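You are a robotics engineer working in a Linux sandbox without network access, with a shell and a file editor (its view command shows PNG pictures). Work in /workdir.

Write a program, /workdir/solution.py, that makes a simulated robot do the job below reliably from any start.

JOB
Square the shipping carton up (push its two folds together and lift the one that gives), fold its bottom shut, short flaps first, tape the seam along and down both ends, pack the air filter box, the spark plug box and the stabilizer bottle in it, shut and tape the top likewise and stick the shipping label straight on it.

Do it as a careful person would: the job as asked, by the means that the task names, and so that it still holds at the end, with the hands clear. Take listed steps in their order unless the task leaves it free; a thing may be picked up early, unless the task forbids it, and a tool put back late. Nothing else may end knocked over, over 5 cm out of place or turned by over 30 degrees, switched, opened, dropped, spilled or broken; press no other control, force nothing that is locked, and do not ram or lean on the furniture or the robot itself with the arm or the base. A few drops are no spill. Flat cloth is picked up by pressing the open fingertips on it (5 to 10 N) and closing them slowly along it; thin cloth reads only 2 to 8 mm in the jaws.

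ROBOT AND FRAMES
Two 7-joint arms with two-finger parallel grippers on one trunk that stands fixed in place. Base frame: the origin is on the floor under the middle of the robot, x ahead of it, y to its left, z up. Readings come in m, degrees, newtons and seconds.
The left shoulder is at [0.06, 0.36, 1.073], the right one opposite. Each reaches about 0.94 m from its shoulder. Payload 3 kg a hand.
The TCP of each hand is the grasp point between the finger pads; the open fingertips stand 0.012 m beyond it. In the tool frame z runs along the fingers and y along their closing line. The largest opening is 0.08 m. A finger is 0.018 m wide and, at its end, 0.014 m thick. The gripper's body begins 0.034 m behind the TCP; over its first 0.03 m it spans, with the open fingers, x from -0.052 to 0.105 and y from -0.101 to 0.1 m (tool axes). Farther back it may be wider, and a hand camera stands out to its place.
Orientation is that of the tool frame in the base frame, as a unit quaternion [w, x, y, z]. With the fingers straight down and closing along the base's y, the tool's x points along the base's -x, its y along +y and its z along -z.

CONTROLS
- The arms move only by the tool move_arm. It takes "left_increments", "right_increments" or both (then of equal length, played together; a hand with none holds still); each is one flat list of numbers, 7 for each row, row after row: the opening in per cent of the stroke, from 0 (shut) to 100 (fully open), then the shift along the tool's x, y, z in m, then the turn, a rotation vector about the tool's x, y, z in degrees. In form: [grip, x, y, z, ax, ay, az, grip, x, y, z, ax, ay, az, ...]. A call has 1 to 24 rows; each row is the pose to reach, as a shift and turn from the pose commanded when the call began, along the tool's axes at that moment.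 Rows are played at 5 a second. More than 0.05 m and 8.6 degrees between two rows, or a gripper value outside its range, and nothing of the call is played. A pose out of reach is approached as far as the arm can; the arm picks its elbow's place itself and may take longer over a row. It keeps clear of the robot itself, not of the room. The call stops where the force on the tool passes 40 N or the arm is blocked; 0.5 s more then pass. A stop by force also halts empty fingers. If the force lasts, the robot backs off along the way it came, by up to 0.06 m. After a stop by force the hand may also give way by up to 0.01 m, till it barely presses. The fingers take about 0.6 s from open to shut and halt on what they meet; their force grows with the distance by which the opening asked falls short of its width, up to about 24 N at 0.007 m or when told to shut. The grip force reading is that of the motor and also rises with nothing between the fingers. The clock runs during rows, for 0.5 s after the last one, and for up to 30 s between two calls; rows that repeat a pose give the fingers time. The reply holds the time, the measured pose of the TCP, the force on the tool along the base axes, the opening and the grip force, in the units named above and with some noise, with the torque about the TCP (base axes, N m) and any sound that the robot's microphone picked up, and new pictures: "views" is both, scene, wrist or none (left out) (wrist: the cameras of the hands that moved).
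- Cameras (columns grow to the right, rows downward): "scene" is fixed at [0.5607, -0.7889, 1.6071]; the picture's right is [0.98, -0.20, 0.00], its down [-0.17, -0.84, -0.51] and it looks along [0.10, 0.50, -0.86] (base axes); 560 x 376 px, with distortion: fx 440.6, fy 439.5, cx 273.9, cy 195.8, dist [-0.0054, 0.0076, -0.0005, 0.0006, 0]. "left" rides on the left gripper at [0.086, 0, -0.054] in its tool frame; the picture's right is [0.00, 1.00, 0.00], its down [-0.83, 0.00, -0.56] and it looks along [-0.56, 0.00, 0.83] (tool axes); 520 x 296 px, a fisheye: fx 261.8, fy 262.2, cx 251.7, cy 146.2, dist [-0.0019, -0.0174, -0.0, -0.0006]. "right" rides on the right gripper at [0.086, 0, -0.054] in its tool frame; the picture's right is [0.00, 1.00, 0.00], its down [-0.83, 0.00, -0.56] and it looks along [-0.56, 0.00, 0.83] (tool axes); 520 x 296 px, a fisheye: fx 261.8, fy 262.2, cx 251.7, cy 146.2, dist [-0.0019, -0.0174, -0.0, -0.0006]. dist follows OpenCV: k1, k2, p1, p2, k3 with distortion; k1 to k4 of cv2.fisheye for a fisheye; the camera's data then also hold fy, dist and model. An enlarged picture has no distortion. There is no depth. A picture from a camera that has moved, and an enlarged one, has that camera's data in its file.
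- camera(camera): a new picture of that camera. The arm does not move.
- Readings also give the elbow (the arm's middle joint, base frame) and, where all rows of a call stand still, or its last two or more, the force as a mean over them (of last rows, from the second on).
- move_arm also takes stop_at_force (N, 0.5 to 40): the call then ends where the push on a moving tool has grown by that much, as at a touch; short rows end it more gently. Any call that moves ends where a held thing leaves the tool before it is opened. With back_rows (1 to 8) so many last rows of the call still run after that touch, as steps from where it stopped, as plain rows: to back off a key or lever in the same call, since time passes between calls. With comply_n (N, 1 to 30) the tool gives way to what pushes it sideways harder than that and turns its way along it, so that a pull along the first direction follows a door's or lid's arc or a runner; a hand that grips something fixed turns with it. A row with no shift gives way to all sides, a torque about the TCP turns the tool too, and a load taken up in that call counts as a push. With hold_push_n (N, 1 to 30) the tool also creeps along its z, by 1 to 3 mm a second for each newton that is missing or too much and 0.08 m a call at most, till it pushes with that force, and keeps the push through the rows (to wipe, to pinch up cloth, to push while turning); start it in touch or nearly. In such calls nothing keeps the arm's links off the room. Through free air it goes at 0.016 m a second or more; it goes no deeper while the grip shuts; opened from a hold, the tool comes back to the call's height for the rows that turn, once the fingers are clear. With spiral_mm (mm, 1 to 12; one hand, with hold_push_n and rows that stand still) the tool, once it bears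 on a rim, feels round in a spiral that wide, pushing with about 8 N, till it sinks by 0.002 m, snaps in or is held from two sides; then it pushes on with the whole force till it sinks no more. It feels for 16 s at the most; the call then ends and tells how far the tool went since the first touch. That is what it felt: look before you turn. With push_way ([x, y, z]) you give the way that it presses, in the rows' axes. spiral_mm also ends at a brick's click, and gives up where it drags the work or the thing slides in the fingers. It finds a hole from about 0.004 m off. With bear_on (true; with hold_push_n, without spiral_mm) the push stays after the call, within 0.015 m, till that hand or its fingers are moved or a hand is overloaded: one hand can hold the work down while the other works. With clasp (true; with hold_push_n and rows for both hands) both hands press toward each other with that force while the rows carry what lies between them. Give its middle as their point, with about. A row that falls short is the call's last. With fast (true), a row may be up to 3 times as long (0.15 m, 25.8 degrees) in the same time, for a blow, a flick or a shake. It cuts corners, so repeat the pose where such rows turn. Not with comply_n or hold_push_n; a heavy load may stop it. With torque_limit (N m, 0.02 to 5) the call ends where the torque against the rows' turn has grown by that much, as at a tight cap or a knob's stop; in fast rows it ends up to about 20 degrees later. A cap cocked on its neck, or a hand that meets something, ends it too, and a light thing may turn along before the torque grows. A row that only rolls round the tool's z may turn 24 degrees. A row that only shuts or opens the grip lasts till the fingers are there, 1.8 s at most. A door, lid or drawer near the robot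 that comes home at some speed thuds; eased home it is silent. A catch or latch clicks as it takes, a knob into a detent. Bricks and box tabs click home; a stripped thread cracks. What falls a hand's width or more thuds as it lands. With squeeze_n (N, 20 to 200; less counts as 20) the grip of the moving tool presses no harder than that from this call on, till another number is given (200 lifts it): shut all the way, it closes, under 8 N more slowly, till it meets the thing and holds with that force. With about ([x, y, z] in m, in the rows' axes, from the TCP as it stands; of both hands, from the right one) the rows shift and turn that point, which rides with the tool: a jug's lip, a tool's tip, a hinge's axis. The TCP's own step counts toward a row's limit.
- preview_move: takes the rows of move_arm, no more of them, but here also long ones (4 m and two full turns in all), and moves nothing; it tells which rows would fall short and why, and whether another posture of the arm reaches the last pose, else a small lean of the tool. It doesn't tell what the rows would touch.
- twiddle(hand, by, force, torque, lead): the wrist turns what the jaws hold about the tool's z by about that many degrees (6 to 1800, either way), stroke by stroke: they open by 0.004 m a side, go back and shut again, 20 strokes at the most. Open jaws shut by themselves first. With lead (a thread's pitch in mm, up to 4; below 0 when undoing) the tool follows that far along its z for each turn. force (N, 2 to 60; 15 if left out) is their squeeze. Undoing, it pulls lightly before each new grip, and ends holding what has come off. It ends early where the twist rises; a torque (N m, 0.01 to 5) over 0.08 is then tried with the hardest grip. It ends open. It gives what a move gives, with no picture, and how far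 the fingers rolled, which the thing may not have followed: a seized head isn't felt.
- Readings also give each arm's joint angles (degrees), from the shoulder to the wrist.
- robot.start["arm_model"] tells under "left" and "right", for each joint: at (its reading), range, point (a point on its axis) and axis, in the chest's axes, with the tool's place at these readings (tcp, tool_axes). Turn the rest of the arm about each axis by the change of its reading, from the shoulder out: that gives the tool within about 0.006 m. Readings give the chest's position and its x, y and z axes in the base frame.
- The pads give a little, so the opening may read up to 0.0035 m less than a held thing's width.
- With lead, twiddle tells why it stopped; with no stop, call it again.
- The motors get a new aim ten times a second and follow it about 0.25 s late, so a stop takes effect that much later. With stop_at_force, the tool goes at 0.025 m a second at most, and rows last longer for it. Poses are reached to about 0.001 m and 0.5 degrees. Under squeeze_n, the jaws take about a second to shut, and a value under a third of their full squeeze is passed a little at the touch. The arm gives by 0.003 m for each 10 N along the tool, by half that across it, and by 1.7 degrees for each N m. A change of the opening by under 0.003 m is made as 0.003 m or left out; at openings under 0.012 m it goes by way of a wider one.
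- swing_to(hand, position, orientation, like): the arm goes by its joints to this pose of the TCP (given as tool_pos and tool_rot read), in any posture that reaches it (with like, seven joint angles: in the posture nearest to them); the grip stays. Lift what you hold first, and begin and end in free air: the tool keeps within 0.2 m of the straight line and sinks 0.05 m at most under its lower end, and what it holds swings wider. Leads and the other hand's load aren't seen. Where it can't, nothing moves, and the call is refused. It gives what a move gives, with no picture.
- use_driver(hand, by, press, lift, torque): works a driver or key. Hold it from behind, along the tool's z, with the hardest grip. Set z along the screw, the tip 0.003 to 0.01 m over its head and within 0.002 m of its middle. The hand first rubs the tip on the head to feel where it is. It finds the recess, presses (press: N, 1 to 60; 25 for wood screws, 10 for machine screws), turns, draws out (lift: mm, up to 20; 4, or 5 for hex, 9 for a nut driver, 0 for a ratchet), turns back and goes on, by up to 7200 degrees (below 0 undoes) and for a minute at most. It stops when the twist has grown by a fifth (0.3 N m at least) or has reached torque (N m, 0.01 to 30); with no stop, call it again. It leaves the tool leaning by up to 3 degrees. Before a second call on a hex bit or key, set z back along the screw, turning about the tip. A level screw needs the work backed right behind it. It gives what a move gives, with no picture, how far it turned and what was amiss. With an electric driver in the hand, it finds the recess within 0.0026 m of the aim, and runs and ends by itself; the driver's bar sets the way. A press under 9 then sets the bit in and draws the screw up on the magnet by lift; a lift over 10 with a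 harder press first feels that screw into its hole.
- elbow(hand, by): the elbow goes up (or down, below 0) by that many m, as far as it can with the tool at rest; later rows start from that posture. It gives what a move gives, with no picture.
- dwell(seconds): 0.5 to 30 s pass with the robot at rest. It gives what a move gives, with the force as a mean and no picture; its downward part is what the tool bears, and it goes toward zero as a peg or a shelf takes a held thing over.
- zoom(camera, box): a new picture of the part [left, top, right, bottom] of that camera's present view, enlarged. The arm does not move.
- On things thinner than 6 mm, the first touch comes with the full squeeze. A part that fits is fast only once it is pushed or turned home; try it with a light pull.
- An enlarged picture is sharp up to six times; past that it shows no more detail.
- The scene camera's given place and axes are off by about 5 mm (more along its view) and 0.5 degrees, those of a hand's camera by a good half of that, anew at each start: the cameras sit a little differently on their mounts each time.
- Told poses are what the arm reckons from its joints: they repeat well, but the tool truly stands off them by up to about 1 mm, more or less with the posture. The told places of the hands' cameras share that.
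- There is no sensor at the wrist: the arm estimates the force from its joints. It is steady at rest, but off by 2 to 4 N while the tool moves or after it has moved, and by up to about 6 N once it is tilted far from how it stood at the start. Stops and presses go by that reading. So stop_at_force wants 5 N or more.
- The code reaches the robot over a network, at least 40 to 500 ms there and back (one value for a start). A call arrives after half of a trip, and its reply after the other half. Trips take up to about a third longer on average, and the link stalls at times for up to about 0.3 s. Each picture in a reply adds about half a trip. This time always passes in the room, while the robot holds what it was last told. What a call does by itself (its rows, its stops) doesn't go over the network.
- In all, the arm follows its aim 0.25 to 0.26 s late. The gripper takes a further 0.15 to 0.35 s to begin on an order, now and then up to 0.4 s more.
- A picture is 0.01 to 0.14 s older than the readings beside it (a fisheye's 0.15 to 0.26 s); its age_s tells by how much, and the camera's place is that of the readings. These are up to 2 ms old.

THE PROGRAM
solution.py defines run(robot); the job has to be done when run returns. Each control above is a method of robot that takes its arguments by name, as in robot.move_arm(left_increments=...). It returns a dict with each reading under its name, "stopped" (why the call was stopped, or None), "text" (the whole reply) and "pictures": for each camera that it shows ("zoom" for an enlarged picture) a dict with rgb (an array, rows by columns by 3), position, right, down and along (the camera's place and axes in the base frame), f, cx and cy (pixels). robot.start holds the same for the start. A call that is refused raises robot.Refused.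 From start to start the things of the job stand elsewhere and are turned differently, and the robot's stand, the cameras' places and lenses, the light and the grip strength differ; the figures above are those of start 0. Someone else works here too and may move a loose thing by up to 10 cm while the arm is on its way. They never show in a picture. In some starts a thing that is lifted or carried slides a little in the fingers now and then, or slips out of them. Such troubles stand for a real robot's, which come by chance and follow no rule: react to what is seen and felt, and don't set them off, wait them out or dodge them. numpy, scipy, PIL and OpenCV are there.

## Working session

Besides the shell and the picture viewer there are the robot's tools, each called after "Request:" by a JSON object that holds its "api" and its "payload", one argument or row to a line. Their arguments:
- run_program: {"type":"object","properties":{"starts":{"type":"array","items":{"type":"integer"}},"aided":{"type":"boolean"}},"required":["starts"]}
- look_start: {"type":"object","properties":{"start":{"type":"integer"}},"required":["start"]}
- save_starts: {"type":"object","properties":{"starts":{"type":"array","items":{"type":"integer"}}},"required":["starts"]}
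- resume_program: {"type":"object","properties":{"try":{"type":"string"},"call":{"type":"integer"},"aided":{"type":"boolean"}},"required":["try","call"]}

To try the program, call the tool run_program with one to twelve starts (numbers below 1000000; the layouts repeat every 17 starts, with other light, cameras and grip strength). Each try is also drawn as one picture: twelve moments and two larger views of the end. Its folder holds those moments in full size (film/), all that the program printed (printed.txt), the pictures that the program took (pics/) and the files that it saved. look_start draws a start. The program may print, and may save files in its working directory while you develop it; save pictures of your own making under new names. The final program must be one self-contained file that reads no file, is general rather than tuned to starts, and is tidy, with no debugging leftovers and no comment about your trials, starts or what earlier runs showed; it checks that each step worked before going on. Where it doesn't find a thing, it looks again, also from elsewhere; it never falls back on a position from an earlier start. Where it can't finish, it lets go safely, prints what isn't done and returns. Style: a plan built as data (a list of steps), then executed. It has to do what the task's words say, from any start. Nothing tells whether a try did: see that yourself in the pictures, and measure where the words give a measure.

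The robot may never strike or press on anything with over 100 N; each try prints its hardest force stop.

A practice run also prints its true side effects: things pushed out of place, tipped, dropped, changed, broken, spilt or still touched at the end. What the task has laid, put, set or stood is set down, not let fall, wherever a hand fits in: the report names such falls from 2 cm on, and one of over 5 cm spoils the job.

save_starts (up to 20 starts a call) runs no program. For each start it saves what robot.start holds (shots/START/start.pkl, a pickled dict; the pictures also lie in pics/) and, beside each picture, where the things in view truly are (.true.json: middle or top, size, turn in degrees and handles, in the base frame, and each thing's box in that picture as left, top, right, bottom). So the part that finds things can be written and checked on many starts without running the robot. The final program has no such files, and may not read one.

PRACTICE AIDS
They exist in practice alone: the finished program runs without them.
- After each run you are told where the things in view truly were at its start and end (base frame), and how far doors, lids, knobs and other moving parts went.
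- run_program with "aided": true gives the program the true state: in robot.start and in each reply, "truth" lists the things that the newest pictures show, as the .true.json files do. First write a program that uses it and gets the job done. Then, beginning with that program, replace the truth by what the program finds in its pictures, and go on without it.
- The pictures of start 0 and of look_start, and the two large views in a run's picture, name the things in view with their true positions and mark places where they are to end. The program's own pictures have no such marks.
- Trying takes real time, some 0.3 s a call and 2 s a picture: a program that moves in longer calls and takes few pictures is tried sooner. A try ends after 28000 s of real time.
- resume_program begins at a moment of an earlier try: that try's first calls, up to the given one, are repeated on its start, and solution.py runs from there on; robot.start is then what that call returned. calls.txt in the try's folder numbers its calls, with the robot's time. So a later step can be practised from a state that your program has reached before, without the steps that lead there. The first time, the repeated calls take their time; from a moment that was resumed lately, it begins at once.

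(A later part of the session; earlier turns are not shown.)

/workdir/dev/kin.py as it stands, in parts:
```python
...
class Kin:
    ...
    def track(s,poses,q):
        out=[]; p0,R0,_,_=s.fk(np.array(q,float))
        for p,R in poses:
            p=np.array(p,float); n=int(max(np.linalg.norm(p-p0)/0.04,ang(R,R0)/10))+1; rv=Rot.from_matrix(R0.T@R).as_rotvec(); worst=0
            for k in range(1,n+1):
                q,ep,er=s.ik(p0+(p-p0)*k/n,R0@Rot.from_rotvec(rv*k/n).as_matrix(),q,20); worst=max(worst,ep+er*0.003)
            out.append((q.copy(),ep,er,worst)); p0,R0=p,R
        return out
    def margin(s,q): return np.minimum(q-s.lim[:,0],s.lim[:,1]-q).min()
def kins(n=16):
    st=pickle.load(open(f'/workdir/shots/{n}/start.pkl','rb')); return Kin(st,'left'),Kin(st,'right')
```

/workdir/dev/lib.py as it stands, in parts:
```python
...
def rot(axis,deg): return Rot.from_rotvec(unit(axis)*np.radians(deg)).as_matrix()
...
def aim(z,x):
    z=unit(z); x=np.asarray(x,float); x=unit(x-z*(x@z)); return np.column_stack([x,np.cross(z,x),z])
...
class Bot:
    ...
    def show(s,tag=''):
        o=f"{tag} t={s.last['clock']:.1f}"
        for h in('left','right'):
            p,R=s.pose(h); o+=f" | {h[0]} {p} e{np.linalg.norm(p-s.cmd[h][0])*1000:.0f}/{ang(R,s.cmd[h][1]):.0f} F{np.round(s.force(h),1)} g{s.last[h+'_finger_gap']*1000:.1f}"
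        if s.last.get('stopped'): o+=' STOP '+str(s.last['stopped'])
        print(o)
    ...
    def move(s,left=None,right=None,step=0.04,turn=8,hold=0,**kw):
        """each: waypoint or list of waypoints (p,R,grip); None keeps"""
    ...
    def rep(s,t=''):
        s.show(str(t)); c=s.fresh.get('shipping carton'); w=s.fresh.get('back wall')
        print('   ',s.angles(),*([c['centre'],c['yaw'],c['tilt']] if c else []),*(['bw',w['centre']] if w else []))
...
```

View /workdir/v/a.png

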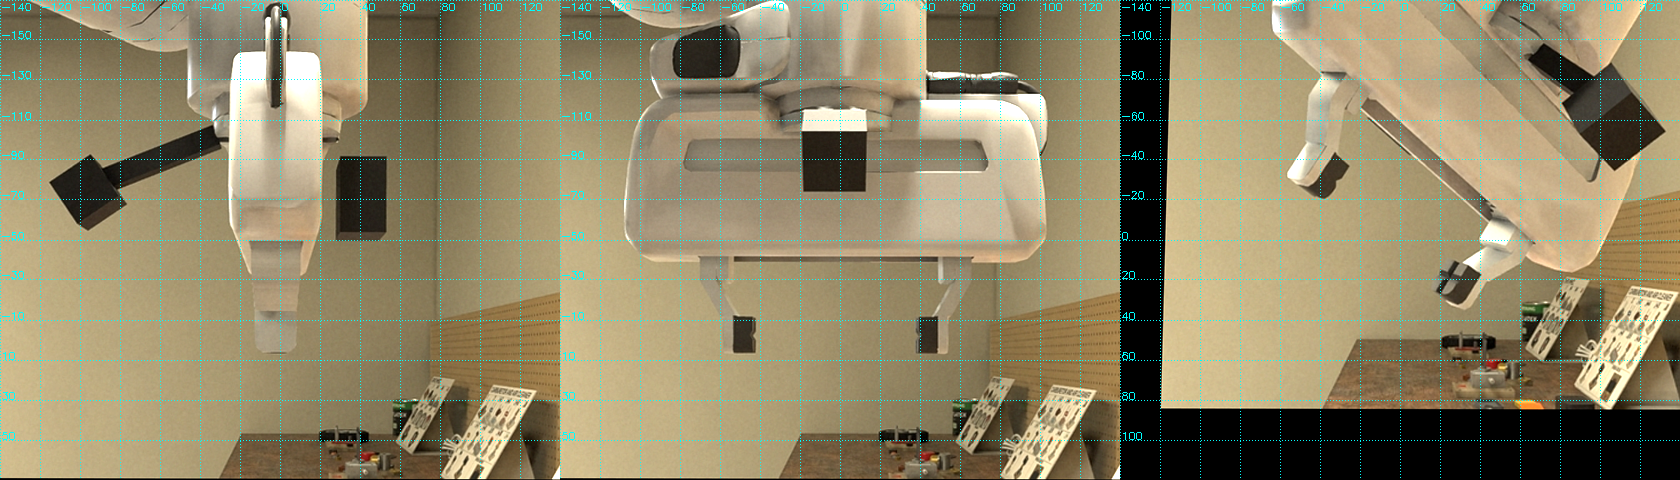

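```bash
cd /workdir && cat > dev/geo.py <<'E'
from lib import *
def _hull(c0,c1,n=0.008):
    """sample the surface of a frustum between two rectangles (x0,x1,y0,y1,z)"""
    P=[]; nz=max(2,int(abs(c1[4]-c0[4])/n)+2)
    for k,s in enumerate(np.linspace(0,1,nz)):
        x0,x1,y0,y1,z=np.array(c0)*(1-s)+np.array(c1)*s
        xs=np.linspace(x0,x1,max(2,int((x1-x0)/n)+2)); ys=np.linspace(y0,y1,max(2,int((y1-y0)/n)+2))
        for i,x in enumerate(xs):
            for j,y in enumerate(ys):
                if k in(0,nz-1) or i in(0,len(xs)-1) or j in(0,len(ys)-1): P.append((x,y,z))
    return np.array(P)
_c={}
def hand(grip):
    if grip in _c: return _c[grip]
    g=grip*0.0004; parts={}
    f=np.vstack([_hull((-.009,.009,g,g+.014,.0123),(-.009,.009,g,g+.014,-.006),0.003)])
    k=np.vstack([_hull((-.009,.009,g+.008,g+.014,-.006),(-.0105,.0105,g+.012,g+.026,-.024),0.004),_hull((-.0105,.0105,g+.012,g+.026,-.024),(-.0105,.0105,g+.012,g+.026,-.034),0.004)])
    parts['tip']=np.vstack([f,f*[1,-1,1]]); parts['finger']=np.vstack([k,k*[1,-1,1]])
    parts['body']=np.vstack([_hull((-.016,.016,-.096,.096,-.034),(-.021,.021,-.102,.102,-.05),0.005),_hull((-.021,.021,-.102,.102,-.05),(-.027,.027,-.1,.1,-.11)),_hull((-.03,.03,-.1,.1,-.11),(-.03,.03,-.1,.1,-.15))])
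    parts['box']=_hull((-.052,-.028,-.04,.04,-.042),(-.052,-.028,-.04,.04,-.085))
    cube=_hull((-.013,.013,-.013,.013,.013),(-.013,.013,-.013,.013,-.013),0.005)@rot(Y,-34).T+[.093,0,-.065]
    parts['cam']=np.vstack([cube,np.linspace([.03,0,-.092],[.09,0,-.066],10)])
    t=np.linspace(0,2*np.pi,24,endpoint=False)
    parts['wrist']=np.array([(.047*np.cos(a),.047*np.sin(a),z) for a in t for z in np.arange(-.11,-.26,-.01)])
    _c[grip]=parts; return parts
def sd(P,box):
    c,R,h=box; d=np.abs((P-c)@R)-h
    return np.linalg.norm(np.maximum(d,0),axis=1)+np.minimum(d.max(1),0)
def clear(pose,boxes,table=0.74):
    p,R,g=pose; out={}
    for k,P in hand(g).items():
        W=P@R.T+p; best=((W[:,2]-table).min(),'table')
        for n,b in boxes.items(): best=min(best,(sd(W,b).min(),n))
        out[k]=best
    return out
def fmt(c): return ' '.join(f'{k}:{v[0]*1000:.0f}({v[1]})' for k,v in c.items())
def carton(c,M,up=(0,0,0,0),dn=(0,0,0,0)):
    """c centre of the walls' box, M columns a,n,up; flap angles: -a,+a,-n,+n"""
    a,n,u=M.T; t=0.0033; B={}
    for s in(-1,1):
        B[f'wa{s}']=(c+s*(0.11-t/2)*a,M,np.array([t/2,0.075,0.0445])); B[f'wn{s}']=(c+s*(0.075-t/2)*n,M,np.array([0.11,t/2,0.0505]))
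    for e,A,tag in((1,up,'U'),(-1,dn,'D')):
        if A is None: continue
        for i,(o,w,hd,hw,hz,L) in enumerate([(-a,n,.11,.072,.0445,.078),(a,n,.11,.072,.0445,.078),(-n,a,.075,.107,.0505,.076),(n,a,.075,.107,.0505,.076)]):
            th=np.radians(A[i]); d=e*u*np.cos(th)-o*np.sin(th); m=o*np.cos(th)+e*u*np.sin(th)
            B[f'{tag}{i}']=(c+(hd-t)*o+e*hz*u+d*L/2+m*t/2,np.column_stack([d,m,w]),np.array([L/2,t/2,hw]))
    return B
E
cat > /tmp/t1.py <<'E'
import sys; sys.path.insert(0,'/workdir/dev')
from geo import *; from kin import *
KL,KR=kins(14)
def clasp(c,M,s,w,p,off,g=50,sq=0):
    a=M[:,0]; o=s*a; z=-o*np.cos(np.radians(p))-w*np.sin(np.radians(p)); R=aim(z,o-w)
    return (c+off+o*(0.11-sq)-R@np.array([-0.009,0,0.0123]),R,g)
for cx,cy,yaw in[(0.655,-0.257,-92),(0.66,-0.32,-90),(0.70,-0.32,-90),(0.66,-0.32,-75),(0.66,-0.32,-60),(0.66,-0.40,-75)]:
  a=rot(Z,yaw)@X; n=np.cross(Z,a)
  for w0 in(-45,-60):
    M0=np.column_stack([a,Z,-n])   # up = toward the robot
    for K,s in((KL,-1),(KR,1)):
        poses=[]
        for ph,zc in[(0,.075),(0,.1),(30,.16),(60,.16),(90,.15),(90,.1265)]:
            Q=rot(a,-ph*np.sign(np.cross(a,-n)@Z)*-1); M=Q@M0; 
            w=Q@(Z*np.cos(np.radians(w0))+n*np.sin(np.radians(w0))); c=np.array([cx,cy,0.74+zc])
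            poses.append(clasp(c,M,s,w,45,M[:,1]*0.02))
        tr=K.track([(poses[0][0]+0.15*Z,poses[0][1])]+[p[:2] for p in poses],K.q0)
        print(cx,cy,yaw,w0,K.h,'err',[round(t[3]*1000) for t in tr],'margin',[round(K.margin(t[0])) for t in tr],tr[1][0].round(),tr[-1][0].round())
print(M[:,2]); print(fmt(clear(poses[0],carton(np.array([cx,cy,.815]),M0)))); print(fmt(clear(poses[-1],carton(c,M))))
E
python3 /tmp/t1.py
```

```text
0.655 -0.257 -92 -45 left err [0, 0, 0, 0, 0, 8, 11] margin [15, 8, 9, 46, 41, 12, 10] [   2.   69.   46.   98.   -3.  -25. -104.] [ 18.  89.  45.  20.  13.  88. -49.]
0.655 -0.257 -92 -45 right err [0, 0, 0, 0, 0, 0, 0] margin [24, 22, 25, 37, 34, 28, 26] [  51.   67.  -69.  127.  130.   99. -187.] [  17.   73.  -59.   65.   80.  128. -103.]
0.655 -0.257 -92 -60 left err [0, 10, 3, 0, 0, 0, 0] margin [16, 1, 2, 30, 20, 17, 17] [ -18.   97.   74.   83. -163.   15.    7.] [ -0.  82.  63.  55. -12.  63. -52.]
0.655 -0.257 -92 -60 right err [1, 0, 0, 0, 0, 0, 0] margin [22, 14, 16, 31, 32, 30, 29] [  54.   75.  -69.  131.  148.  107. -195.] [  27.   70.  -66.   80.   84.  121. -118.]
0.66 -0.32 -90 -45 left err [0, 0, 0, 0, 0, 31, 35] margin [17, 10, 11, 42, 33, 10, 9] [ 19.  67.  31.  86.  -8. -23. -83.] [ 22.  90.  52.  19.   6.  82. -46.]
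0.66 -0.32 -90 -45 right err [0, 1, 1, 0, 0, 0, 0] margin [25, 10, 15, 64, 59, 36, 33] [ -22.   33.    2.  117.   86.   56. -199.] [-25.  66.  12.  52.  24. 112. -87.]
0.66 -0.32 -90 -60 left err [0, 11, 3, 0, 0, 1, 3] margin [19, 1, 2, 27, 18, 16, 15] [  -6.   94.   72.   73. -163.   17.   15.] [ 21.  84.  40.  29.  13.  70. -55.]
0.66 -0.32 -90 -60 right err [0, 0, 0, 0, 0, 0, 0] margin [21, 15, 16, 27, 28, 25, 24] [  44.   80.  -71.  124.  146.  114. -194.] [  17.   75.  -67.   68.   84.  125. -119.]
0.7 -0.32 -90 -45 left err [0, 0, 0, 0, 2, 62, 64] margin [26, 16, 16, 23, 17, 13, 12] [ 23.  72.  18.  68. -47. -17. -37.] [ 16.  87.  55.  28.   4.  76. -46.]
0.7 -0.32 -90 -45 right err [0, 1, 0, 0, 0, 21, 22] margin [28, 16, 23, 63, 50, 10, 10] [ -40.   40.   24.  110.   74.   45. -193.] [-26.  87.  41.  16.  -0. 124. -75.]
0.7 -0.32 -90 -60 left err [0, 4, 2, 0, 0, 36, 39] margin [25, 4, 7, 23, 17, 12, 11] [   1.   95.   70.   57. -159.    8.   12.] [ 20.  88.  54.  22.  -3.  73. -54.]
0.7 -0.32 -90 -60 right err [1, 0, 0, 0, 0, 0, 0] margin [19, 16, 17, 29, 29, 22, 21] [  40.   79.  -70.  116.  145.  109. -193.] [   6.   78.  -62.   50.   87.  124. -109.]
0.66 -0.32 -75 -45 left err [0, 0, 0, 0, 0, 0, 0] margin [36, 16, 20, 38, 22, 16, 16] [  10.   64.   43.   82. -148.   23.   58.] [ -1.  83.  64.  66.  -5.  46. -35.]
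0.66 -0.32 -75 -45 right err [0, 0, 0, 0, 0, 40, 40] margin [25, 23, 26, 59, 45, 21, 19] [ -50.   47.   35.  105.   48.   50. -186.] [-25.  80.  36.  29.  -3. 125. -86.]
0.66 -0.32 -75 -60 left err [0, 1, 1, 0, 0, 0, 0] margin [22, 8, 10, 36, 29, 17, 17] [  41.   52.    5.   83. -156.   27.   90.] [ -4.  82.  66.  74. -23.  35. -31.]
0.66 -0.32 -75 -60 right err [1, 0, 0, 0, 0, 1, 2] margin [13, 25, 26, 46, 45, 21, 20] [ -78.   74.   63.  110.   14.   34. -181.] [-24.  79.  31.  28.   3. 118. -98.]
0.66 -0.32 -60 -45 left err [0, 0, 0, 0, 0, 0, 0] margin [55, 38, 41, 36, 35, 16, 16] [  40.   51.    9.   86. -126.   27.   78.] [ -8.  83.  67.  87. -20.  19. -15.]
0.66 -0.32 -60 -45 right err [0, 0, 0, 0, 16, 89, 90] margin [27, 22, 24, 51, 12, 12, 12] [ -30.   51.   14.   86.   49.   72. -187.] [ -15.   83.   22.   18.   -1.  134. -100.]
0.66 -0.32 -60 -60 left err [0, 0, 0, 0, 0, 0, 0] margin [45, 33, 35, 47, 38, 22, 20] [  42.   51.   11.   89. -131.   42.   74.] [ -6.  79.  63.  88. -42.  14.  -1.]
0.66 -0.32 -60 -60 right err [0, 0, 0, 0, 0, 55, 55] margin [22, 25, 26, 40, 35, 29, 27] [ -65.   74.   58.   91.   13.   56. -182.] [ -21.   72.   25.   39.    0.  116. -109.]
0.66 -0.4 -75 -45 left err [0, 0, 0, 0, 0, 1, 4] margin [37, 32, 35, 34, 21, 15, 15] [  44.   67.    1.   56. -121.    5.   68.] [ 27.  84.  40.  31.  23.  58. -39.]
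0.66 -0.4 -75 -45 right err [0, 0, 0, 0, 0, 68, 69] margin [25, 22, 25, 56, 36, 12, 12] [ -47.   48.   23.   96.   49.   62. -187.] [-26.  84.  29.  18.  -2. 132. -93.]
0.66 -0.4 -75 -60 left err [0, 0, 0, 0, 0, 0, 0] margin [40, 24, 26, 37, 26, 16, 15] [  45.   64.    5.   63. -140.   22.   74.] [ 16.  84.  59.  50. -11.  41. -35.]
0.66 -0.4 -75 -60 right err [1, 0, 0, 0, 0, 28, 28] margin [20, 26, 27, 43, 40, 23, 21] [ -79.   73.   61.  101.   13.   46. -181.] [ -30.   78.   31.   29.   -2.  119. -103.]
[-0. -0.  1.]
tip:-0(wa1) finger:13(wa1) body:18(table) box:8(U1) cam:67(table) wrist:60(U1)
tip:-0(wa1) finger:13(wa1) body:28(wa1) box:8(U1) cam:92(table) wrist:60(U1)
```

```bash
cd /workdir && cat > /tmp/t1.py <<'E'
import sys; sys.path.insert(0,'/workdir/dev')
from geo import *; from kin import *
KL,KR=kins(14)
def tip(c0,M0,c1,off,w0,p=25,sq=0.0):
    a=M0[:,0]; n=np.cross(Z,a); L=[];Rr=[];C=[]
    RL=aim(a*np.cos(np.radians(p))-Z*np.sin(np.radians(p)),Z); RL=rot(RL[:,0],0)@RL; RL=rot(Z,12)@RL
    eL=np.array([0.009,0.014*np.sign(RL[:,1]@a),0.0123])
    for k,ph in enumerate([0,0,15,30,45,60,75,90,90]):
        Q=rot(-a,ph); M=Q@M0; c=c0+(c1-c0)*ph/90
        low=(np.abs(M[2])*[0.11,0.075,0.1265]).sum(); c=np.array([c[0],c[1],0.74+low+(0.015 if 0<k<8 else 0)])
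        w=Q@(Z*np.cos(np.radians(w0))+n*np.sin(np.radians(w0))); P=c+M@off
        R=aim(-a*np.cos(np.radians(p))-w*np.sin(np.radians(p)),w)
        Rr.append((P+a*(0.11-sq)-R@np.array([0.009,0,0.0123]),R,50)); L.append((P-a*(0.11-sq)-RL@eL,RL,0)); C.append((c,M))
    return L,Rr,C
if __name__=='__main__':
 for cx,cy,yaw in[(0.655,-0.257,-92),(0.70,-0.36,-90),(0.70,-0.25,-90),(0.66,-0.32,-75),(0.66,-0.40,-75),(0.66,-0.25,-60)]:
  a=rot(Z,yaw)@X; n=np.cross(Z,a)
  for w0 in(-20,-45,-70):
    M0=np.column_stack([a,Z,-n]); c=np.array([cx,cy,0.815])
    L,Rr,C=tip(c,M0,c,np.array([0,0.025,0]),w0)
    for K,poses in((KL,L),(KR,Rr)):
        if K is KL and w0!=-20: continue
        tr=K.track([(poses[0][0]+0.15*Z,poses[0][1])]+[p[:2] for p in poses],K.q0)
        print(cx,cy,yaw,w0,K.h,'err',max(round(t[3]*1000) for t in tr),'margin',[round(K.margin(t[0])) for t in tr],tr[1][0].round(),tr[-1][0].round())
        if cx==0.655:
            for i in(0,-1): print('    ',fmt(clear(poses[i],carton(*C[i]))))
 print(C[-1][1])
E
python3 /tmp/t1.py
```

```text
0.655 -0.257 -92 -20 left err 0 margin [58, 44, 46, 49, 50, 51, 50, 49, 46, 44] [15. 55. 25. 85. 90. 30. 45.] [16. 55. 23. 81. 84. 31. 52.]
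     tip:-0(wa-1) finger:16(wa-1) body:21(U0) box:58(wa-1) cam:55(wn1) wrist:97(wn1)
     tip:0(wa-1) finger:16(wa-1) body:21(wa-1) box:58(wa-1) cam:17(U0) wrist:93(U0)
0.655 -0.257 -92 -20 right err 1 margin [62, 60, 62, 62, 61, 53, 38, 24, 13, 13] [-14.  39.  -4. 108.  73.  76.  11.] [  4.  73. -43.  63.  89. 134. 106.]
     tip:-0(wa1) finger:17(wa1) body:39(wa1) box:56(table) cam:46(wn1) wrist:98(table)
     tip:-0(wa1) finger:17(wa1) body:30(table) box:65(wa1) cam:46(wn1) wrist:95(table)
0.655 -0.257 -92 -45 right err 0 margin [56, 60, 61, 63, 65, 63, 59, 49, 35, 36] [-15.  39.  -5. 112.  84.  77. -18.] [-11.  55. -12.  77.  60. 107.  83.]
     tip:-0(wa1) finger:17(wa1) body:27(table) box:49(table) cam:24(U1) wrist:86(table)
     tip:-0(wa1) finger:17(wa1) body:39(wn1) box:65(wa1) cam:24(U1) wrist:96(U1)
0.655 -0.257 -92 -70 right err 0 margin [53, 58, 59, 59, 61, 65, 64, 60, 53, 52] [-15.  41.  -6. 114.  93.  84. -46.] [ -9.  47. -12.  89.  63.  94.  58.]
     tip:-0(wa1) finger:17(wa1) body:4(table) box:51(table) cam:17(U1) wrist:68(table)
     tip:0(wa1) finger:17(wa1) body:39(wn1) box:65(wa1) cam:17(U1) wrist:95(U1)
0.7 -0.36 -90 -20 left err 0 margin [38, 26, 28, 31, 32, 32, 31, 29, 26, 23] [29. 73. 23. 52. 72. 26. 69.] [32. 76. 16. 44. 70. 31. 78.]
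0.7 -0.36 -90 -20 right err 61 margin [62, 47, 49, 48, 44, 37, 23, 12, 5, 6] [-22.  52.  -6.  84.  65.  87.  18.] [-16.  84. -40.  33.  94. 136. 113.]
0.7 -0.36 -90 -45 right err 15 margin [65, 49, 50, 52, 51, 47, 41, 31, 19, 18] [-23.  50.  -5.  91.  75.  85. -10.] [-29.  81.  11.  31.  43. 118. 100.]
0.7 -0.36 -90 -70 right err 0 margin [65, 47, 49, 53, 54, 53, 49, 43, 34, 32] [-24.  52.  -5.  93.  84.  89. -37.] [-19.  67. -13.  54.  61. 108.  66.]
0.7 -0.25 -90 -20 left err 0 margin [53, 40, 42, 44, 46, 46, 46, 44, 41, 40] [15. 59. 24. 77. 84. 30. 51.] [17. 59. 21. 73. 80. 32. 58.]
0.7 -0.25 -90 -20 right err 15 margin [69, 53, 55, 55, 53, 47, 31, 16, 1, 1] [-15.  46.  -2.  96.  71.  77.  17.] [ -8.  83. -31.  36.  89. 130. 118.]
0.7 -0.25 -90 -45 right err 0 margin [67, 54, 56, 59, 58, 55, 50, 42, 26, 27] [-16.  45.  -1. 101.  82.  76. -13.] [-12.  67. -10.  56.  62. 111.  92.]
0.7 -0.25 -90 -70 right err 0 margin [64, 53, 55, 59, 61, 60, 57, 52, 45, 43] [-17.  46.  -2. 103.  91.  81. -41.] [-10.  56. -10.  73.  62.  97.  64.]
0.66 -0.32 -75 -20 left err 0 margin [40, 33, 34, 38, 42, 44, 44, 45, 44, 43] [ 28.  56.  21.  78. 131.  16.  22.] [ 25.  56.  24.  76. 121.  13.  29.]
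0.66 -0.32 -75 -20 right err 100 margin [58, 43, 45, 44, 40, 30, 16, 11, 4, 4] [-20.  56.  -4.  77.  57.  95.  17.] [-17.  85.   3.  23.  42. 138. 115.]
0.66 -0.32 -75 -45 right err 34 margin [61, 45, 47, 49, 47, 43, 35, 15, 12, 11] [-21.  54.  -4.  84.  66.  92.  -9.] [-28.  88.  40.  21.  11. 126. 102.]
0.66 -0.32 -75 -70 right err 0 margin [61, 43, 45, 49, 51, 49, 45, 38, 27, 24] [-23.  56.  -4.  85.  74.  96. -35.] [-17.  75. -11.  39.  56. 118.  66.]
0.66 -0.4 -75 -20 left err 0 margin [32, 28, 30, 33, 34, 34, 35, 34, 32, 30] [ 33.  71.  31.  54. 114.   3.  31.] [ 33.  69.  30.  55. 100.   3.  48.]
0.66 -0.4 -75 -20 right err 110 margin [50, 35, 37, 35, 22, 17, 16, 11, 5, 6] [-26.  64.  -6.  63.  54. 103.  19.] [-29.  81.  19.  29.  24. 135. 113.]
0.66 -0.4 -75 -45 right err 63 margin [54, 38, 40, 41, 39, 32, 19, 16, 15, 14] [-27.  61.  -6.  71.  63. 100.  -7.] [-37.  85.  46.  29.   2. 125.  99.]
0.66 -0.4 -75 -70 right err 26 margin [54, 37, 39, 42, 43, 41, 35, 21, 16, 14] [-29.  62.  -5.  73.  71. 103. -31.] [-39.  85.  46.  30.   3. 117.  77.]
0.66 -0.25 -60 -20 left err 2 margin [20, 2, 4, 7, 10, 12, 12, 11, 9, 7] [ 84.  57. -46. 100. 162.  34.  51.] [ 79.  52. -43. 100. 157.  33.  50.]
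0.66 -0.25 -60 -20 right err 136 margin [47, 33, 34, 30, 22, 17, 17, 11, 8, 9] [-15.  66.   1.  57.  49. 102.  22.] [-13.  79.  20.  32.  20. 135. 110.]
0.66 -0.25 -60 -45 right err 74 margin [52, 36, 38, 39, 36, 23, 17, 16, 15, 14] [-17.  63.   2.  67.  57.  98.  -4.] [-23.  85.  47.  29.   1. 125.  99.]
0.66 -0.25 -60 -70 right err 37 margin [52, 35, 37, 40, 41, 38, 31, 19, 15, 14] [-19.  64.   2.  69.  65. 100. -29.] [-24.  85.  48.  29.   1. 117.  77.]
[[ 0.5    0.866  0.   ]
 [-0.866  0.5    0.   ]
 [-0.    -0.     1.   ]]
```

```bash
cd /workdir && cat > dev/ops.py <<'E'
from lib import *
def cs(d): return np.cos(np.radians(d)),np.sin(np.radians(d))
def tip(c0,M0,c1,off,w0,p=25,sq=0.0,lo=0.1265,hi=0.1265):
    a=M0[:,0]; n=np.cross(Z,a); L=[];Rr=[];C=[]; cp,sp=cs(p)
    RL=rot(Z,12)@aim(a*cp-Z*sp,Z); eL=np.array([0.009,0.014*np.sign(RL[:,1]@a),0.0123])
    K=[0,*np.linspace(0,90,14),90]
    for k,ph in enumerate(K):
        Q=rot(-a,ph); M=Q@M0; c=c0+(c1-c0)*ph/90
        low=abs(M[2,1])*0.075+abs(M[2,2])*(lo if M[2,2]>0 else hi); c=np.array([c[0],c[1],0.74+low+(0.012 if 0<k<len(K)-1 else 0)])
        w=Q@(Z*cs(w0)[0]+n*cs(w0)[1]); P=c+M@off
        R=aim(-a*cp-w*sp,w)
        Rr.append((P+a*(0.11-sq)-R@np.array([0.009,0,0.0123]),R,50)); L.append((P-a*(0.11-sq)-RL@eL,RL,0)); C.append((c,M))
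    return L,Rr,C
def sh(w,d): return (w[0]+d,*w[1:])
def do_tip(b,c0,M0,c1,off,w0,**k):
    a=M0[:,0]; L,R,C=tip(c0,M0,c1,off,w0,sq=0.004,**k)
    b.move(left=[sh(L[0],-0.03*a+0.12*Z),sh(L[0],-0.02*a)],right=[sh(R[0],0.03*a+0.12*Z),sh(R[0],0.02*a)],hold=1); b.show('pre')
    b.move(left=L[0],right=R[0],step=0.006,hold=2,views='scene'); b.rep('clasp')
    b.move(left=L[1:8],right=R[1:8],step=0.01,turn=4,hold=0,views='scene'); b.rep('half')
    b.move(left=L[8:],right=R[8:],step=0.006,turn=4,hold=2,views='scene'); b.rep('down')
    b.move(left=[sh(L[-1],-0.02*a),sh(L[-1],-0.04*a+0.15*Z)],right=[sh(R[-1],0.02*a),sh(R[-1],0.04*a+0.15*Z)],step=0.02,hold=1,views='both'); b.rep('free')
E
cat > solution.py <<'E'
import sys,time; sys.path.insert(0,'/workdir/dev')
from ops import *
def run(robot):
    b=Bot(robot); b.grip={'left':60,'right':60}
    a=rot(Z,-92)@X; n=np.cross(Z,a); c=np.array([0.655,-0.260,0.815]); M0=np.column_stack([a,Z,-n])
    b.move(left=([0.62,-0.02,1.03],aim([0,-1,-1],Z)),right=([0.64,-0.48,1.05],aim([0,1,-1],Z)))
    do_tip(b,c,M0,c+[0,0.0,0],np.array([0,0.025,0]),-50)
E
```

```text
(no output)
```

Request:
{"api": "resume_program", "payload": {
  "try": "017_start14",
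  "call": 28,
  "aided": true
}}

```text
start 14: the program ran to its end; ended at 66 s after 6 calls; force stops 2, the hardest at 52 N; side effects: none; picture: runs/019_start14/film.png
truly, at the start (base frame, m): shipping carton middle [0.665, -0.193, 0.742], turned -93.0 degrees; air filter box middle [0.626, 0.103, 0.756], turned 55.0 degrees; shipping carton inside top [0.62, -0.191, 0.818], turned -93.0 degrees; spark plug box middle [0.751, 0.049, 0.753], turned 20.0 degrees; stabilizer bottle middle [0.834, 0.151, 0.779], turned 73.0 degrees; shipping label middle [0.865, 0.033, 0.815], turned -108.0 degrees; shipping carton back bottom flap middle [0.568, -0.338, 0.751], turned to 0.0 degrees (shut 90.0, open 0.0); shipping carton front bottom flap middle [0.576, -0.189, 0.742], turned to 0.0 degrees (shut 90.0, open 0.0); shipping carton left bottom flap middle [0.581, -0.154, 0.748], turned to 0.0 degrees (shut 90.0, open 0.0); shipping carton back wall middle [0.657, -0.343, 0.751], turned to 178.0 degrees (shut 90.0, open 0.0); shipping carton right bottom flap middle [0.571, -0.374, 0.744], turned to -0.0 degrees (shut 90.0, open 0.0); shipping carton left wall middle [0.666, -0.158, 0.748], turned to 2.0 degrees (shut 90.0, open 0.0); shipping carton right wall middle [0.655, -0.378, 0.744], turned to 2.0 degrees (shut 90.0, open 0.0); shipping carton back top flap middle [0.746, -0.347, 0.751], turned to 0.0 degrees (shut 90.0, open 0.0); shipping carton front top flap middle [0.753, -0.198, 0.742], turned to 0.0 degrees (shut 90.0, open 0.0); shipping carton left top flap middle [0.751, -0.162, 0.748], turned to 0.0 degrees (shut 90.0, open 0.0)
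truly, at the end (base frame, m): shipping carton middle [0.652, -0.25, 0.742], turned -90.0 degrees; air filter box middle [0.626, 0.103, 0.756], turned 55.0 degrees; spark plug box middle [0.751, 0.049, 0.753], turned 20.0 degrees; stabilizer bottle middle [0.834, 0.151, 0.779], turned 73.0 degrees; shipping label middle [0.865, 0.033, 0.815], turned -108.0 degrees; shipping carton back wall middle [0.652, -0.262, 0.895], turned to 94.7 degrees (shut 90.0, open 0.0); shipping carton right wall middle [0.651, -0.368, 0.818], turned to 85.3 degrees (shut 90.0, open 0.0); shipping carton left top flap middle [0.737, -0.145, 0.819], turned to -0.0 degrees (shut 90.0, open 0.0); shipping carton left wall middle [0.652, -0.144, 0.819], turned to 85.3 degrees (shut 90.0, open 0.0); shipping carton back top flap middle [0.74, -0.263, 0.895], turned to 0.1 degrees (shut 90.0, open 0.0); shipping carton right top flap middle [0.736, -0.367, 0.818], turned to 1.5 degrees (shut 90.0, open 0.0); shipping carton back bottom flap middle [0.563, -0.262, 0.895], turned to 0.2 degrees (shut 90.0, open 0.0); shipping carton right bottom flap middle [0.567, -0.368, 0.818], turned to -0.0 degrees (shut 90.0, open 0.0); shipping carton left bottom flap middle [0.567, -0.144, 0.819], turned to 0.0 degrees (shut 90.0, open 0.0); red tape gun middle [0.797, -0.508, 0.769], turned 1.0 degrees; shipping carton front top flap middle [0.74, -0.25, 0.743], turned to 1.2 degrees (shut 90.0, open 0.0)
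truly, parts that move: shipping carton back bottom flap turns from 90 (shut) to 0 (open) degrees: 0 at the start, 0 to 0.2 on the way, 0.2 at the end; shipping carton front bottom flap turns from 90 (shut) to 0 (open) degrees: 0 at the start, 0 to 0.6 on the way, 0.6 at the end; shipping carton left bottom flap turns from 90 (shut) to 0 (open) degrees: 0 at the start, 0 to 0 on the way, 0 at the end; shipping carton back wall turns from 90 (shut) to 0 (open) degrees: 178 at the start, 45 to 178 on the way, 94.7 at the end; shipping carton right bottom flap turns from 90 (shut) to 0 (open) degrees: -0 at the start, -0 to -0 on the way, -0 at the end; shipping carton left wall turns from 90 (shut) to 0 (open) degrees: 2 at the start, 2 to 135 on the way, 85.3 at the end; shipping carton right wall turns from 90 (shut) to 0 (open) degrees: 2 at the start, 2 to 95.6 on the way, 85.3 at the end; shipping carton back top flap turns from 90 (shut) to 0 (open) degrees: 0 at the start, 0 to 0.1 on the way, 0.1 at the end
pre t=55.0 | l [ 0.6707 -0.1172  0.8368] e0/0 F[0.8 2.6 1.1] g0.0 | r [ 0.6532 -0.4014  0.8373] e1/0 F[0.4 1.6 1.8] g40.0
clasp t=56.7 | l [ 0.6723 -0.131   0.8376] e6/0 F[ 1.2 12.1  2.3] g0.0 | r [ 0.6536 -0.3877  0.8383] e7/1 F[  0.8 -10.    2. ] g40.0
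    bbf=0 btf=0 bw=90 fbf=0 lbf=0 ltf=0 lw=90 rbf=-0 rtf=-0 rw=90 bw [0.656, -0.259, 0.896]
half t=60.1 | l [ 0.6888 -0.1322  0.9062] e6/0 F[ 3.2 10.9  1.8] g0.0 | r [ 0.6677 -0.387   0.9082] e6/1 F[-0.4 -7.2  1. ] g40.4
    bbf=0 btf=0 bw=84 fbf=1 lbf=0 ltf=0 lw=96 rbf=-0 rw=96 [0.66, -0.266, 0.76] -97.0 3 bw [0.663, -0.259, 0.913]
down t=63.5 | l [ 0.698  -0.1311  0.8858] e0/0 F[2.8 2.8 1.4] g9.2 | r [ 0.6748 -0.3892  0.886 ] e0/0 F[ 1.8 -0.2  2.1] g40.0 STOP stopped in row 14 (left hand): the force on the tool passed its limit at 40 N (the readings are from after the stop); the commanded pose is now the measured one
    bbf=0 btf=0 bw=95 fbf=1 lbf=0 ltf=-0 lw=85 rbf=-0 rtf=2 rw=85 [0.651, -0.251, 0.742] -90.0 0 bw [0.652, -0.263, 0.895]
free t=66.3 | l [ 0.6955 -0.0981  1.0137] e1/0 F[2.9 2.7 0.8] g0.0 | r [ 0.6722 -0.4209  1.015 ] e1/0 F[ 0.5 -0.2  0.5] g40.0
    bbf=0 btf=0 bw=95 ftf=1 lbf=0 ltf=-0 lw=85 rbf=-0 rtf=2 rw=85 [0.652, -0.25, 0.742] -90.0 0 bw [0.652, -0.262, 0.895]
```

View /workdir/runs/019_start14/film.png

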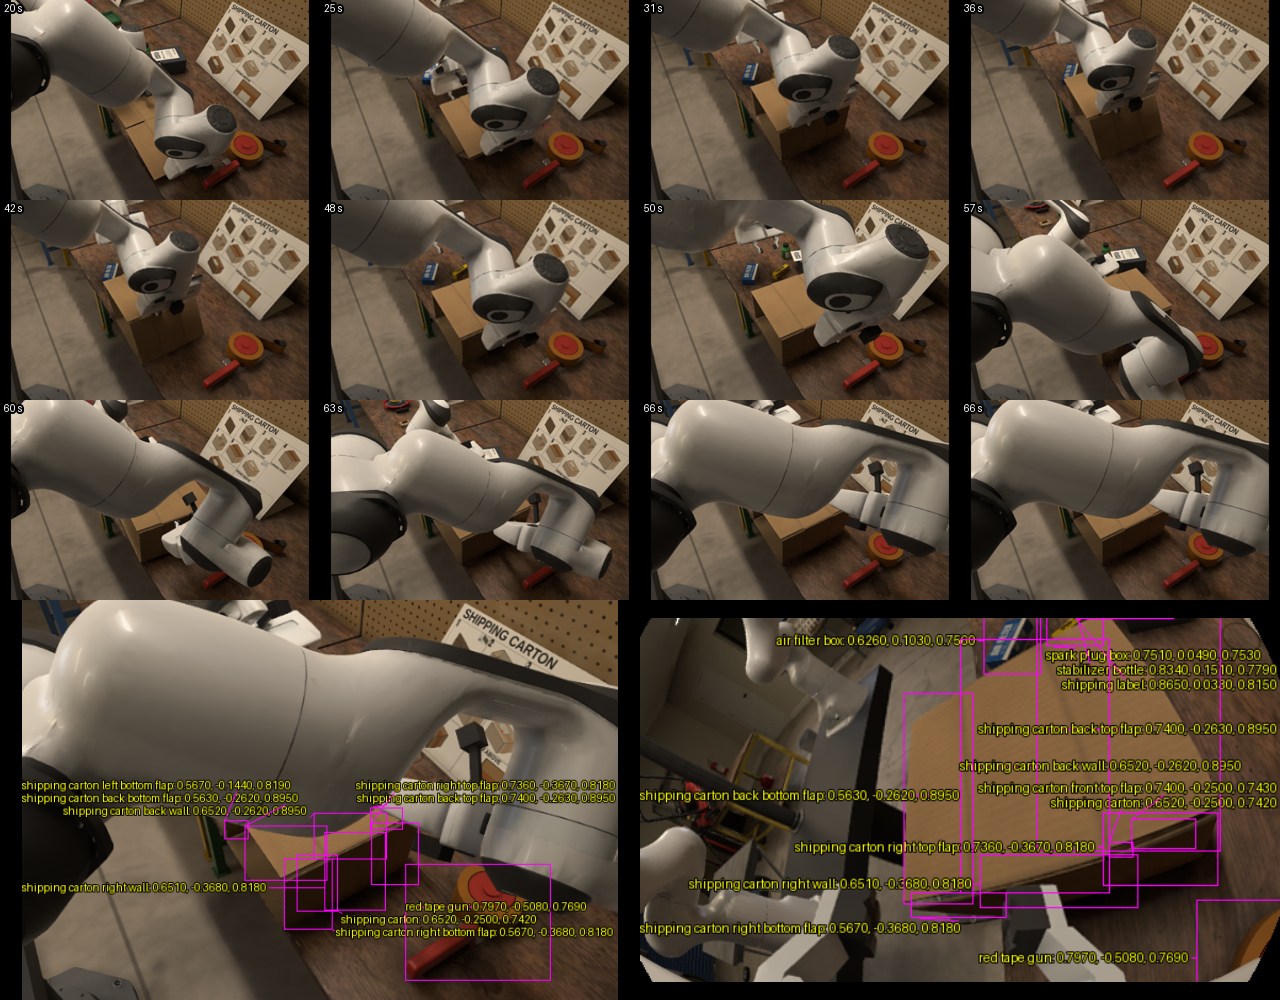

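```bash
cd /workdir && cat > dev/ops.py <<'E'
from lib import *
HA,HN=0.1133,0.0783
def cs(d): return np.cos(np.radians(d)),np.sin(np.radians(d))
def tip(c0,M0,c1,off,w0,p=25,sq=0.0,lo=0.1265,hi=0.1265,g=50):
    a=M0[:,0]; n=np.cross(Z,a); W={-1:[],1:[]};C=[]; cp,sp=cs(p)
    K=[0,*np.linspace(0,90,14),90]
    for k,ph in enumerate(K):
        Q=rot(-a,ph); M=Q@M0; c=c0+(c1-c0)*ph/90
        low=abs(M[2,1])*HN+abs(M[2,2])*(lo if M[2,2]>0 else hi); c=np.array([c[0],c[1],0.74+low+(0.012 if 0<k<len(K)-1 else 0)])
        w=Q@(Z*cs(w0)[0]+n*cs(w0)[1]); P=c+M@off
        for s in W:
            R=aim(-s*a*cp-w*sp,w); W[s].append((P+s*a*(HA-sq)-R@np.array([0.009,0,0.0123]),R,g))
        C.append((c,M))
    return W[-1],W[1],C
def sh(w,d): return (w[0]+d,*w[1:])
def do_tip(b,c0,M0,c1,off,w0,**k):
    a=M0[:,0]; L,R,C=tip(c0,M0,c1,off,w0,sq=0.004,**k)
    b.move(left=[sh(L[0],-0.03*a+0.12*Z),sh(L[0],-0.02*a)],right=[sh(R[0],0.03*a+0.12*Z),sh(R[0],0.02*a)],hold=1); b.show('pre')
    b.move(left=L[0],right=R[0],step=0.006,hold=2,views='scene'); b.rep('clasp')
    b.move(left=L[1],right=R[1],step=0.006,hold=2,views='scene'); b.rep('lift')
    b.move(left=L[2:8],right=R[2:8],step=0.01,turn=4,hold=0,views='scene'); b.rep('half')
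    b.move(left=L[8:],right=R[8:],step=0.006,turn=4,hold=2,views='scene'); b.rep('down')
    b.move(left=[sh(L[-1],-0.02*a),sh(L[-1],-0.04*a+0.15*Z)],right=[sh(R[-1],0.02*a),sh(R[-1],0.04*a+0.15*Z)],step=0.02,hold=1,views='both'); b.rep('free')
E
sed -i 's/(0.11-t\/2)/(0.11+t\/2)/; s/(0.075-t\/2)/(0.075+t\/2)/; s/(hd-t)\*o/hd*o/' dev/geo.py
cat > /tmp/t1.py <<'E'
import sys; sys.path.insert(0,'/workdir/dev')
from geo import *; from kin import *; from ops import *
KL,KR=kins(14)
for cx,cy,yaw in[(0.655,-0.257,-92),(0.70,-0.36,-90),(0.70,-0.25,-90),(0.66,-0.32,-90),(0.66,-0.25,-80)]:
  a=rot(Z,yaw)@X; n=np.cross(Z,a)
  for w0 in(-20,-45,-60):
    M0=np.column_stack([a,Z,-n]); c=np.array([cx,cy,0.815])
    L,Rr,C=tip(c,M0,c,np.array([0,0.025,0]),w0)
    for K,poses in((KL,L),):
        tr=K.track([(poses[0][0]+0.15*Z,poses[0][1])]+[p[:2] for p in poses],K.q0)
        print(cx,cy,yaw,w0,K.h,'err',max(round(t[3]*1000) for t in tr),'margin',[round(K.margin(t[0])) for t in tr][::2],tr[1][0].round(),tr[-1][0].round())
E
python3 /tmp/t1.py
```

```text
0.655 -0.257 -92 -20 left err 36 margin [61, 46, 48, 48, 36, 21, 10, 1, 1] [13. 55. 27. 87. 88. 33. 22.] [ 28.  74.  -9.  49.  90.  90. 118.]
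0.655 -0.257 -92 -45 left err 0 margin [61, 45, 48, 50, 50, 47, 32, 20, 15] [ 11.  55.  29.  88. 108.  31. -20.] [ 32.  66. -12.  60.  89.  81. 104.]
0.655 -0.257 -92 -60 left err 0 margin [49, 45, 47, 49, 50, 49, 46, 34, 28] [ 11.  55.  29.  89. 118.  36. -44.] [17. 62. 16. 68. 67. 61. 91.]
0.7 -0.36 -90 -20 left err 110 margin [44, 28, 30, 28, 15, 7, 4, 2, 2] [25. 72. 28. 56. 69. 27. 43.] [ 32.  81.  -5.  36.  91.  79. 117.]
0.7 -0.36 -90 -45 left err 47 margin [42, 26, 31, 33, 31, 24, 16, 7, 5] [22. 74. 37. 57. 86. 18. -2.] [ 36.  79. -11.  37.  91.  72. 114.]
0.7 -0.36 -90 -60 left err 36 margin [40, 25, 30, 33, 33, 30, 22, 15, 12] [ 20.  75.  39.  56. 101.  19. -32.] [ 28.  81.  18.  33.  57.  60. 107.]
0.7 -0.25 -90 -20 left err 62 margin [57, 42, 44, 43, 31, 18, 3, 1, 1] [13. 59. 26. 79. 82. 33. 28.] [ 25.  79.  -8.  40.  90.  88. 118.]
0.7 -0.25 -90 -45 left err 2 margin [56, 41, 44, 46, 45, 43, 28, 15, 8] [ 10.  60.  31.  81. 102.  29. -15.] [ 29.  76. -13.  44.  89.  82. 111.]
0.7 -0.25 -90 -60 left err 0 margin [55, 40, 43, 45, 46, 45, 41, 29, 23] [  9.  60.  31.  81. 113.  32. -40.] [20. 68. 10. 55. 68. 65. 96.]
0.66 -0.32 -90 -20 left err 57 margin [55, 39, 42, 42, 30, 17, 4, 1, 1] [18. 61. 30. 76. 85. 25. 26.] [ 30.  80.  -5.  38.  90.  82. 118.]
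0.66 -0.32 -90 -45 left err 1 margin [52, 38, 41, 44, 44, 42, 27, 15, 9] [ 16.  62.  34.  76. 108.  23. -21.] [ 34.  73. -10.  47.  90.  75. 110.]
0.66 -0.32 -90 -60 left err 0 margin [47, 38, 40, 42, 44, 43, 41, 29, 23] [ 15.  63.  33.  77. 121.  28. -46.] [25. 68. 12. 57. 70. 59. 96.]
0.66 -0.25 -80 -20 left err 2 margin [56, 50, 52, 53, 43, 28, 17, 6, 2] [ 15.  50.  26.  93. 114.  26.   5.] [ 23.  59.   3.  76.  90.  74. 117.]
0.66 -0.25 -80 -45 left err 0 margin [34, 27, 42, 52, 53, 52, 39, 27, 22] [ 16.  49.  24.  95. 137.  31. -37.] [13. 55. 21. 82. 76. 54. 97.]
0.66 -0.25 -80 -60 left err 0 margin [21, 21, 28, 37, 33, 44, 46, 39, 34] [  1.  57.  41.  95. 143.  31. -71.] [ 2. 58. 38. 86. 65. 38. 85.]
```

Request:
{"api": "resume_program", "payload": {
  "try": "017_start14",
  "call": 28,
  "aided": true
}}

```text
start 14: the program ran to its end; ended at 68 s after 7 calls; force stops 0; side effects: none; picture: runs/020_start14/film.png
truly, at the start (base frame, m): shipping carton middle [0.665, -0.193, 0.742], turned -93.0 degrees; air filter box middle [0.626, 0.103, 0.756], turned 55.0 degrees; shipping carton inside top [0.62, -0.191, 0.818], turned -93.0 degrees; spark plug box middle [0.751, 0.049, 0.753], turned 20.0 degrees; stabilizer bottle middle [0.834, 0.151, 0.779], turned 73.0 degrees; shipping label middle [0.865, 0.033, 0.815], turned -108.0 degrees; shipping carton back bottom flap middle [0.568, -0.338, 0.751], turned to 0.0 degrees (shut 90.0, open 0.0); shipping carton front bottom flap middle [0.576, -0.189, 0.742], turned to 0.0 degrees (shut 90.0, open 0.0); shipping carton left bottom flap middle [0.581, -0.154, 0.748], turned to 0.0 degrees (shut 90.0, open 0.0); shipping carton back wall middle [0.657, -0.343, 0.751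], turned to 178.0 degrees (shut 90.0, open 0.0); shipping carton right bottom flap middle [0.571, -0.374, 0.744], turned to -0.0 degrees (shut 90.0, open 0.0); shipping carton left wall middle [0.666, -0.158, 0.748], turned to 2.0 degrees (shut 90.0, open 0.0); shipping carton right wall middle [0.655, -0.378, 0.744], turned to 2.0 degrees (shut 90.0, open 0.0); shipping carton back top flap middle [0.746, -0.347, 0.751], turned to 0.0 degrees (shut 90.0, open 0.0); shipping carton front top flap middle [0.753, -0.198, 0.742], turned to 0.0 degrees (shut 90.0, open 0.0); shipping carton left top flap middle [0.751, -0.162, 0.748], turned to 0.0 degrees (shut 90.0, open 0.0)
truly, at the end (base frame, m): shipping carton middle [0.551, -0.252, 0.742], turned -86.0 degrees; air filter box middle [0.626, 0.103, 0.756], turned 55.0 degrees; spark plug box middle [0.751, 0.049, 0.753], turned 20.0 degrees; stabilizer bottle middle [0.834, 0.151, 0.779], turned 73.0 degrees; shipping label middle [0.865, 0.033, 0.815], turned -108.0 degrees; shipping carton back top flap middle [0.64, -0.262, 0.895], turned to 0.1 degrees (shut 90.0, open 0.0); shipping carton right top flap middle [0.643, -0.365, 0.818], turned to 1.3 degrees (shut 90.0, open 0.0); shipping carton left top flap middle [0.629, -0.143, 0.818], turned to 1.2 degrees (shut 90.0, open 0.0); shipping carton back wall middle [0.552, -0.267, 0.895], turned to 96.0 degrees (shut 90.0, open 0.0); shipping carton right wall middle [0.558, -0.371, 0.818], turned to 84.0 degrees (shut 90.0, open 0.0); shipping carton left wall middle [0.544, -0.148, 0.818], turned to 84.0 degrees (shut 90.0, open 0.0); shipping carton right bottom flap middle [0.473, -0.376, 0.818], turned to 0.0 degrees (shut 90.0, open 0.0); shipping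 carton back bottom flap middle [0.463, -0.273, 0.895], turned to 0.1 degrees (shut 90.0, open 0.0); red tape gun middle [0.797, -0.508, 0.769], turned 1.0 degrees; shipping carton left bottom flap middle [0.459, -0.153, 0.818], turned to -0.0 degrees (shut 90.0, open 0.0); shipping carton front top flap middle [0.639, -0.246, 0.743], turned to 1.1 degrees (shut 90.0, open 0.0)
truly, parts that move: shipping carton back bottom flap turns from 90 (shut) to 0 (open) degrees: 0 at the start, 0 to 0.1 on the way, 0.1 at the end; shipping carton front bottom flap turns from 90 (shut) to 0 (open) degrees: 0 at the start, 0 to 1.3 on the way, 0.9 at the end; shipping carton left bottom flap turns from 90 (shut) to 0 (open) degrees: 0 at the start, 0 to 0 on the way, -0 at the end; shipping carton back wall turns from 90 (shut) to 0 (open) degrees: 178 at the start, 89.8 to 178 on the way, 96 at the end; shipping carton right bottom flap turns from 90 (shut) to 0 (open) degrees: -0 at the start, -0 to -0 on the way, 0 at the end; shipping carton left wall turns from 90 (shut) to 0 (open) degrees: 2 at the start, 2 to 90.2 on the way, 84 at the end; shipping carton right wall turns from 90 (shut) to 0 (open) degrees: 2 at the start, 2 to 90.2 on the way, 84 at the end; shipping carton back top flap turns from 90 (shut) to 0 (open) degrees: 0 at the start, 0 to 0.1 on the way, 0.1 at the end
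pre t=55.0 | l [ 0.662  -0.1156  0.8413] e0/0 F[1.3 2.9 1.1] g40.0 | r [ 0.6526 -0.4047  0.841 ] e1/0 F[0.5 1.6 1.7] g40.0
clasp t=56.7 | l [ 0.6623 -0.1323  0.8416] e4/0 F[2.1 9.8 3.2] g40.0 | r [ 0.6531 -0.3891  0.8416] e5/0 F[ 0.6 -7.5  1.6] g40.0
    bbf=0 btf=0 bw=90 fbf=0 ftf=0 lbf=0 ltf=0 lw=90 rbf=-0 rtf=-0 rw=90 bw [0.656, -0.26, 0.895]
lift t=58.1 | l [ 0.6627 -0.1316  0.8518] e5/0 F[ 3.3  9.  -0.4] g40.0 | r [ 0.6534 -0.3884  0.853 ] e4/0 F[ 0.3 -5.9  0.7] g40.0
    bbf=0 btf=0 bw=90 fbf=0 ftf=0 lbf=0 ltf=0 lw=90 rbf=-0 rtf=-0 rw=90 bw [0.656, -0.26, 0.906]
half t=61.1 | l [ 0.6774 -0.1329  0.9094] e4/0 F[ 1.1  9.1 -1.4] g40.0 | r [ 0.6677 -0.3888  0.9102] e4/0 F[ 0.3 -5.9  1.3] g40.0
    bbf=0 btf=0 bw=92 fbf=1 ftf=1 lbf=0 ltf=0 lw=88 rbf=-0 rtf=-0 rw=88 [0.63, -0.256, 0.758] -91.0 8 bw [0.651, -0.259, 0.91]
down t=65.3 | l [ 0.6824 -0.1363  0.864 ] e0/0 F[2.8 3.3 1.9] g40.0 | r [ 0.6744 -0.3853  0.8644] e1/0 F[ 1.1 -1.   1.8] g40.0
    bbf=0 btf=0 bw=96 fbf=1 ftf=1 lbf=-0 ltf=5 lw=84 rbf=0 rtf=4 rw=84 [0.55, -0.252, 0.742] -86.0 1 bw [0.549, -0.266, 0.895]
free t=68.0 | l [ 0.6839 -0.097   1.0143] e0/0 F[1.9 0.9 0.6] g40.0 | r [ 0.6721 -0.4251  1.0141] e0/0 F[ 1.6 -0.6  2.5] g40.0
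    bbf=0 btf=0 bw=96 ftf=1 lbf=-0 ltf=1 lw=84 rbf=0 rtf=1 rw=84 [0.551, -0.252, 0.742] -86.0 0 bw [0.552, -0.267, 0.895]
```

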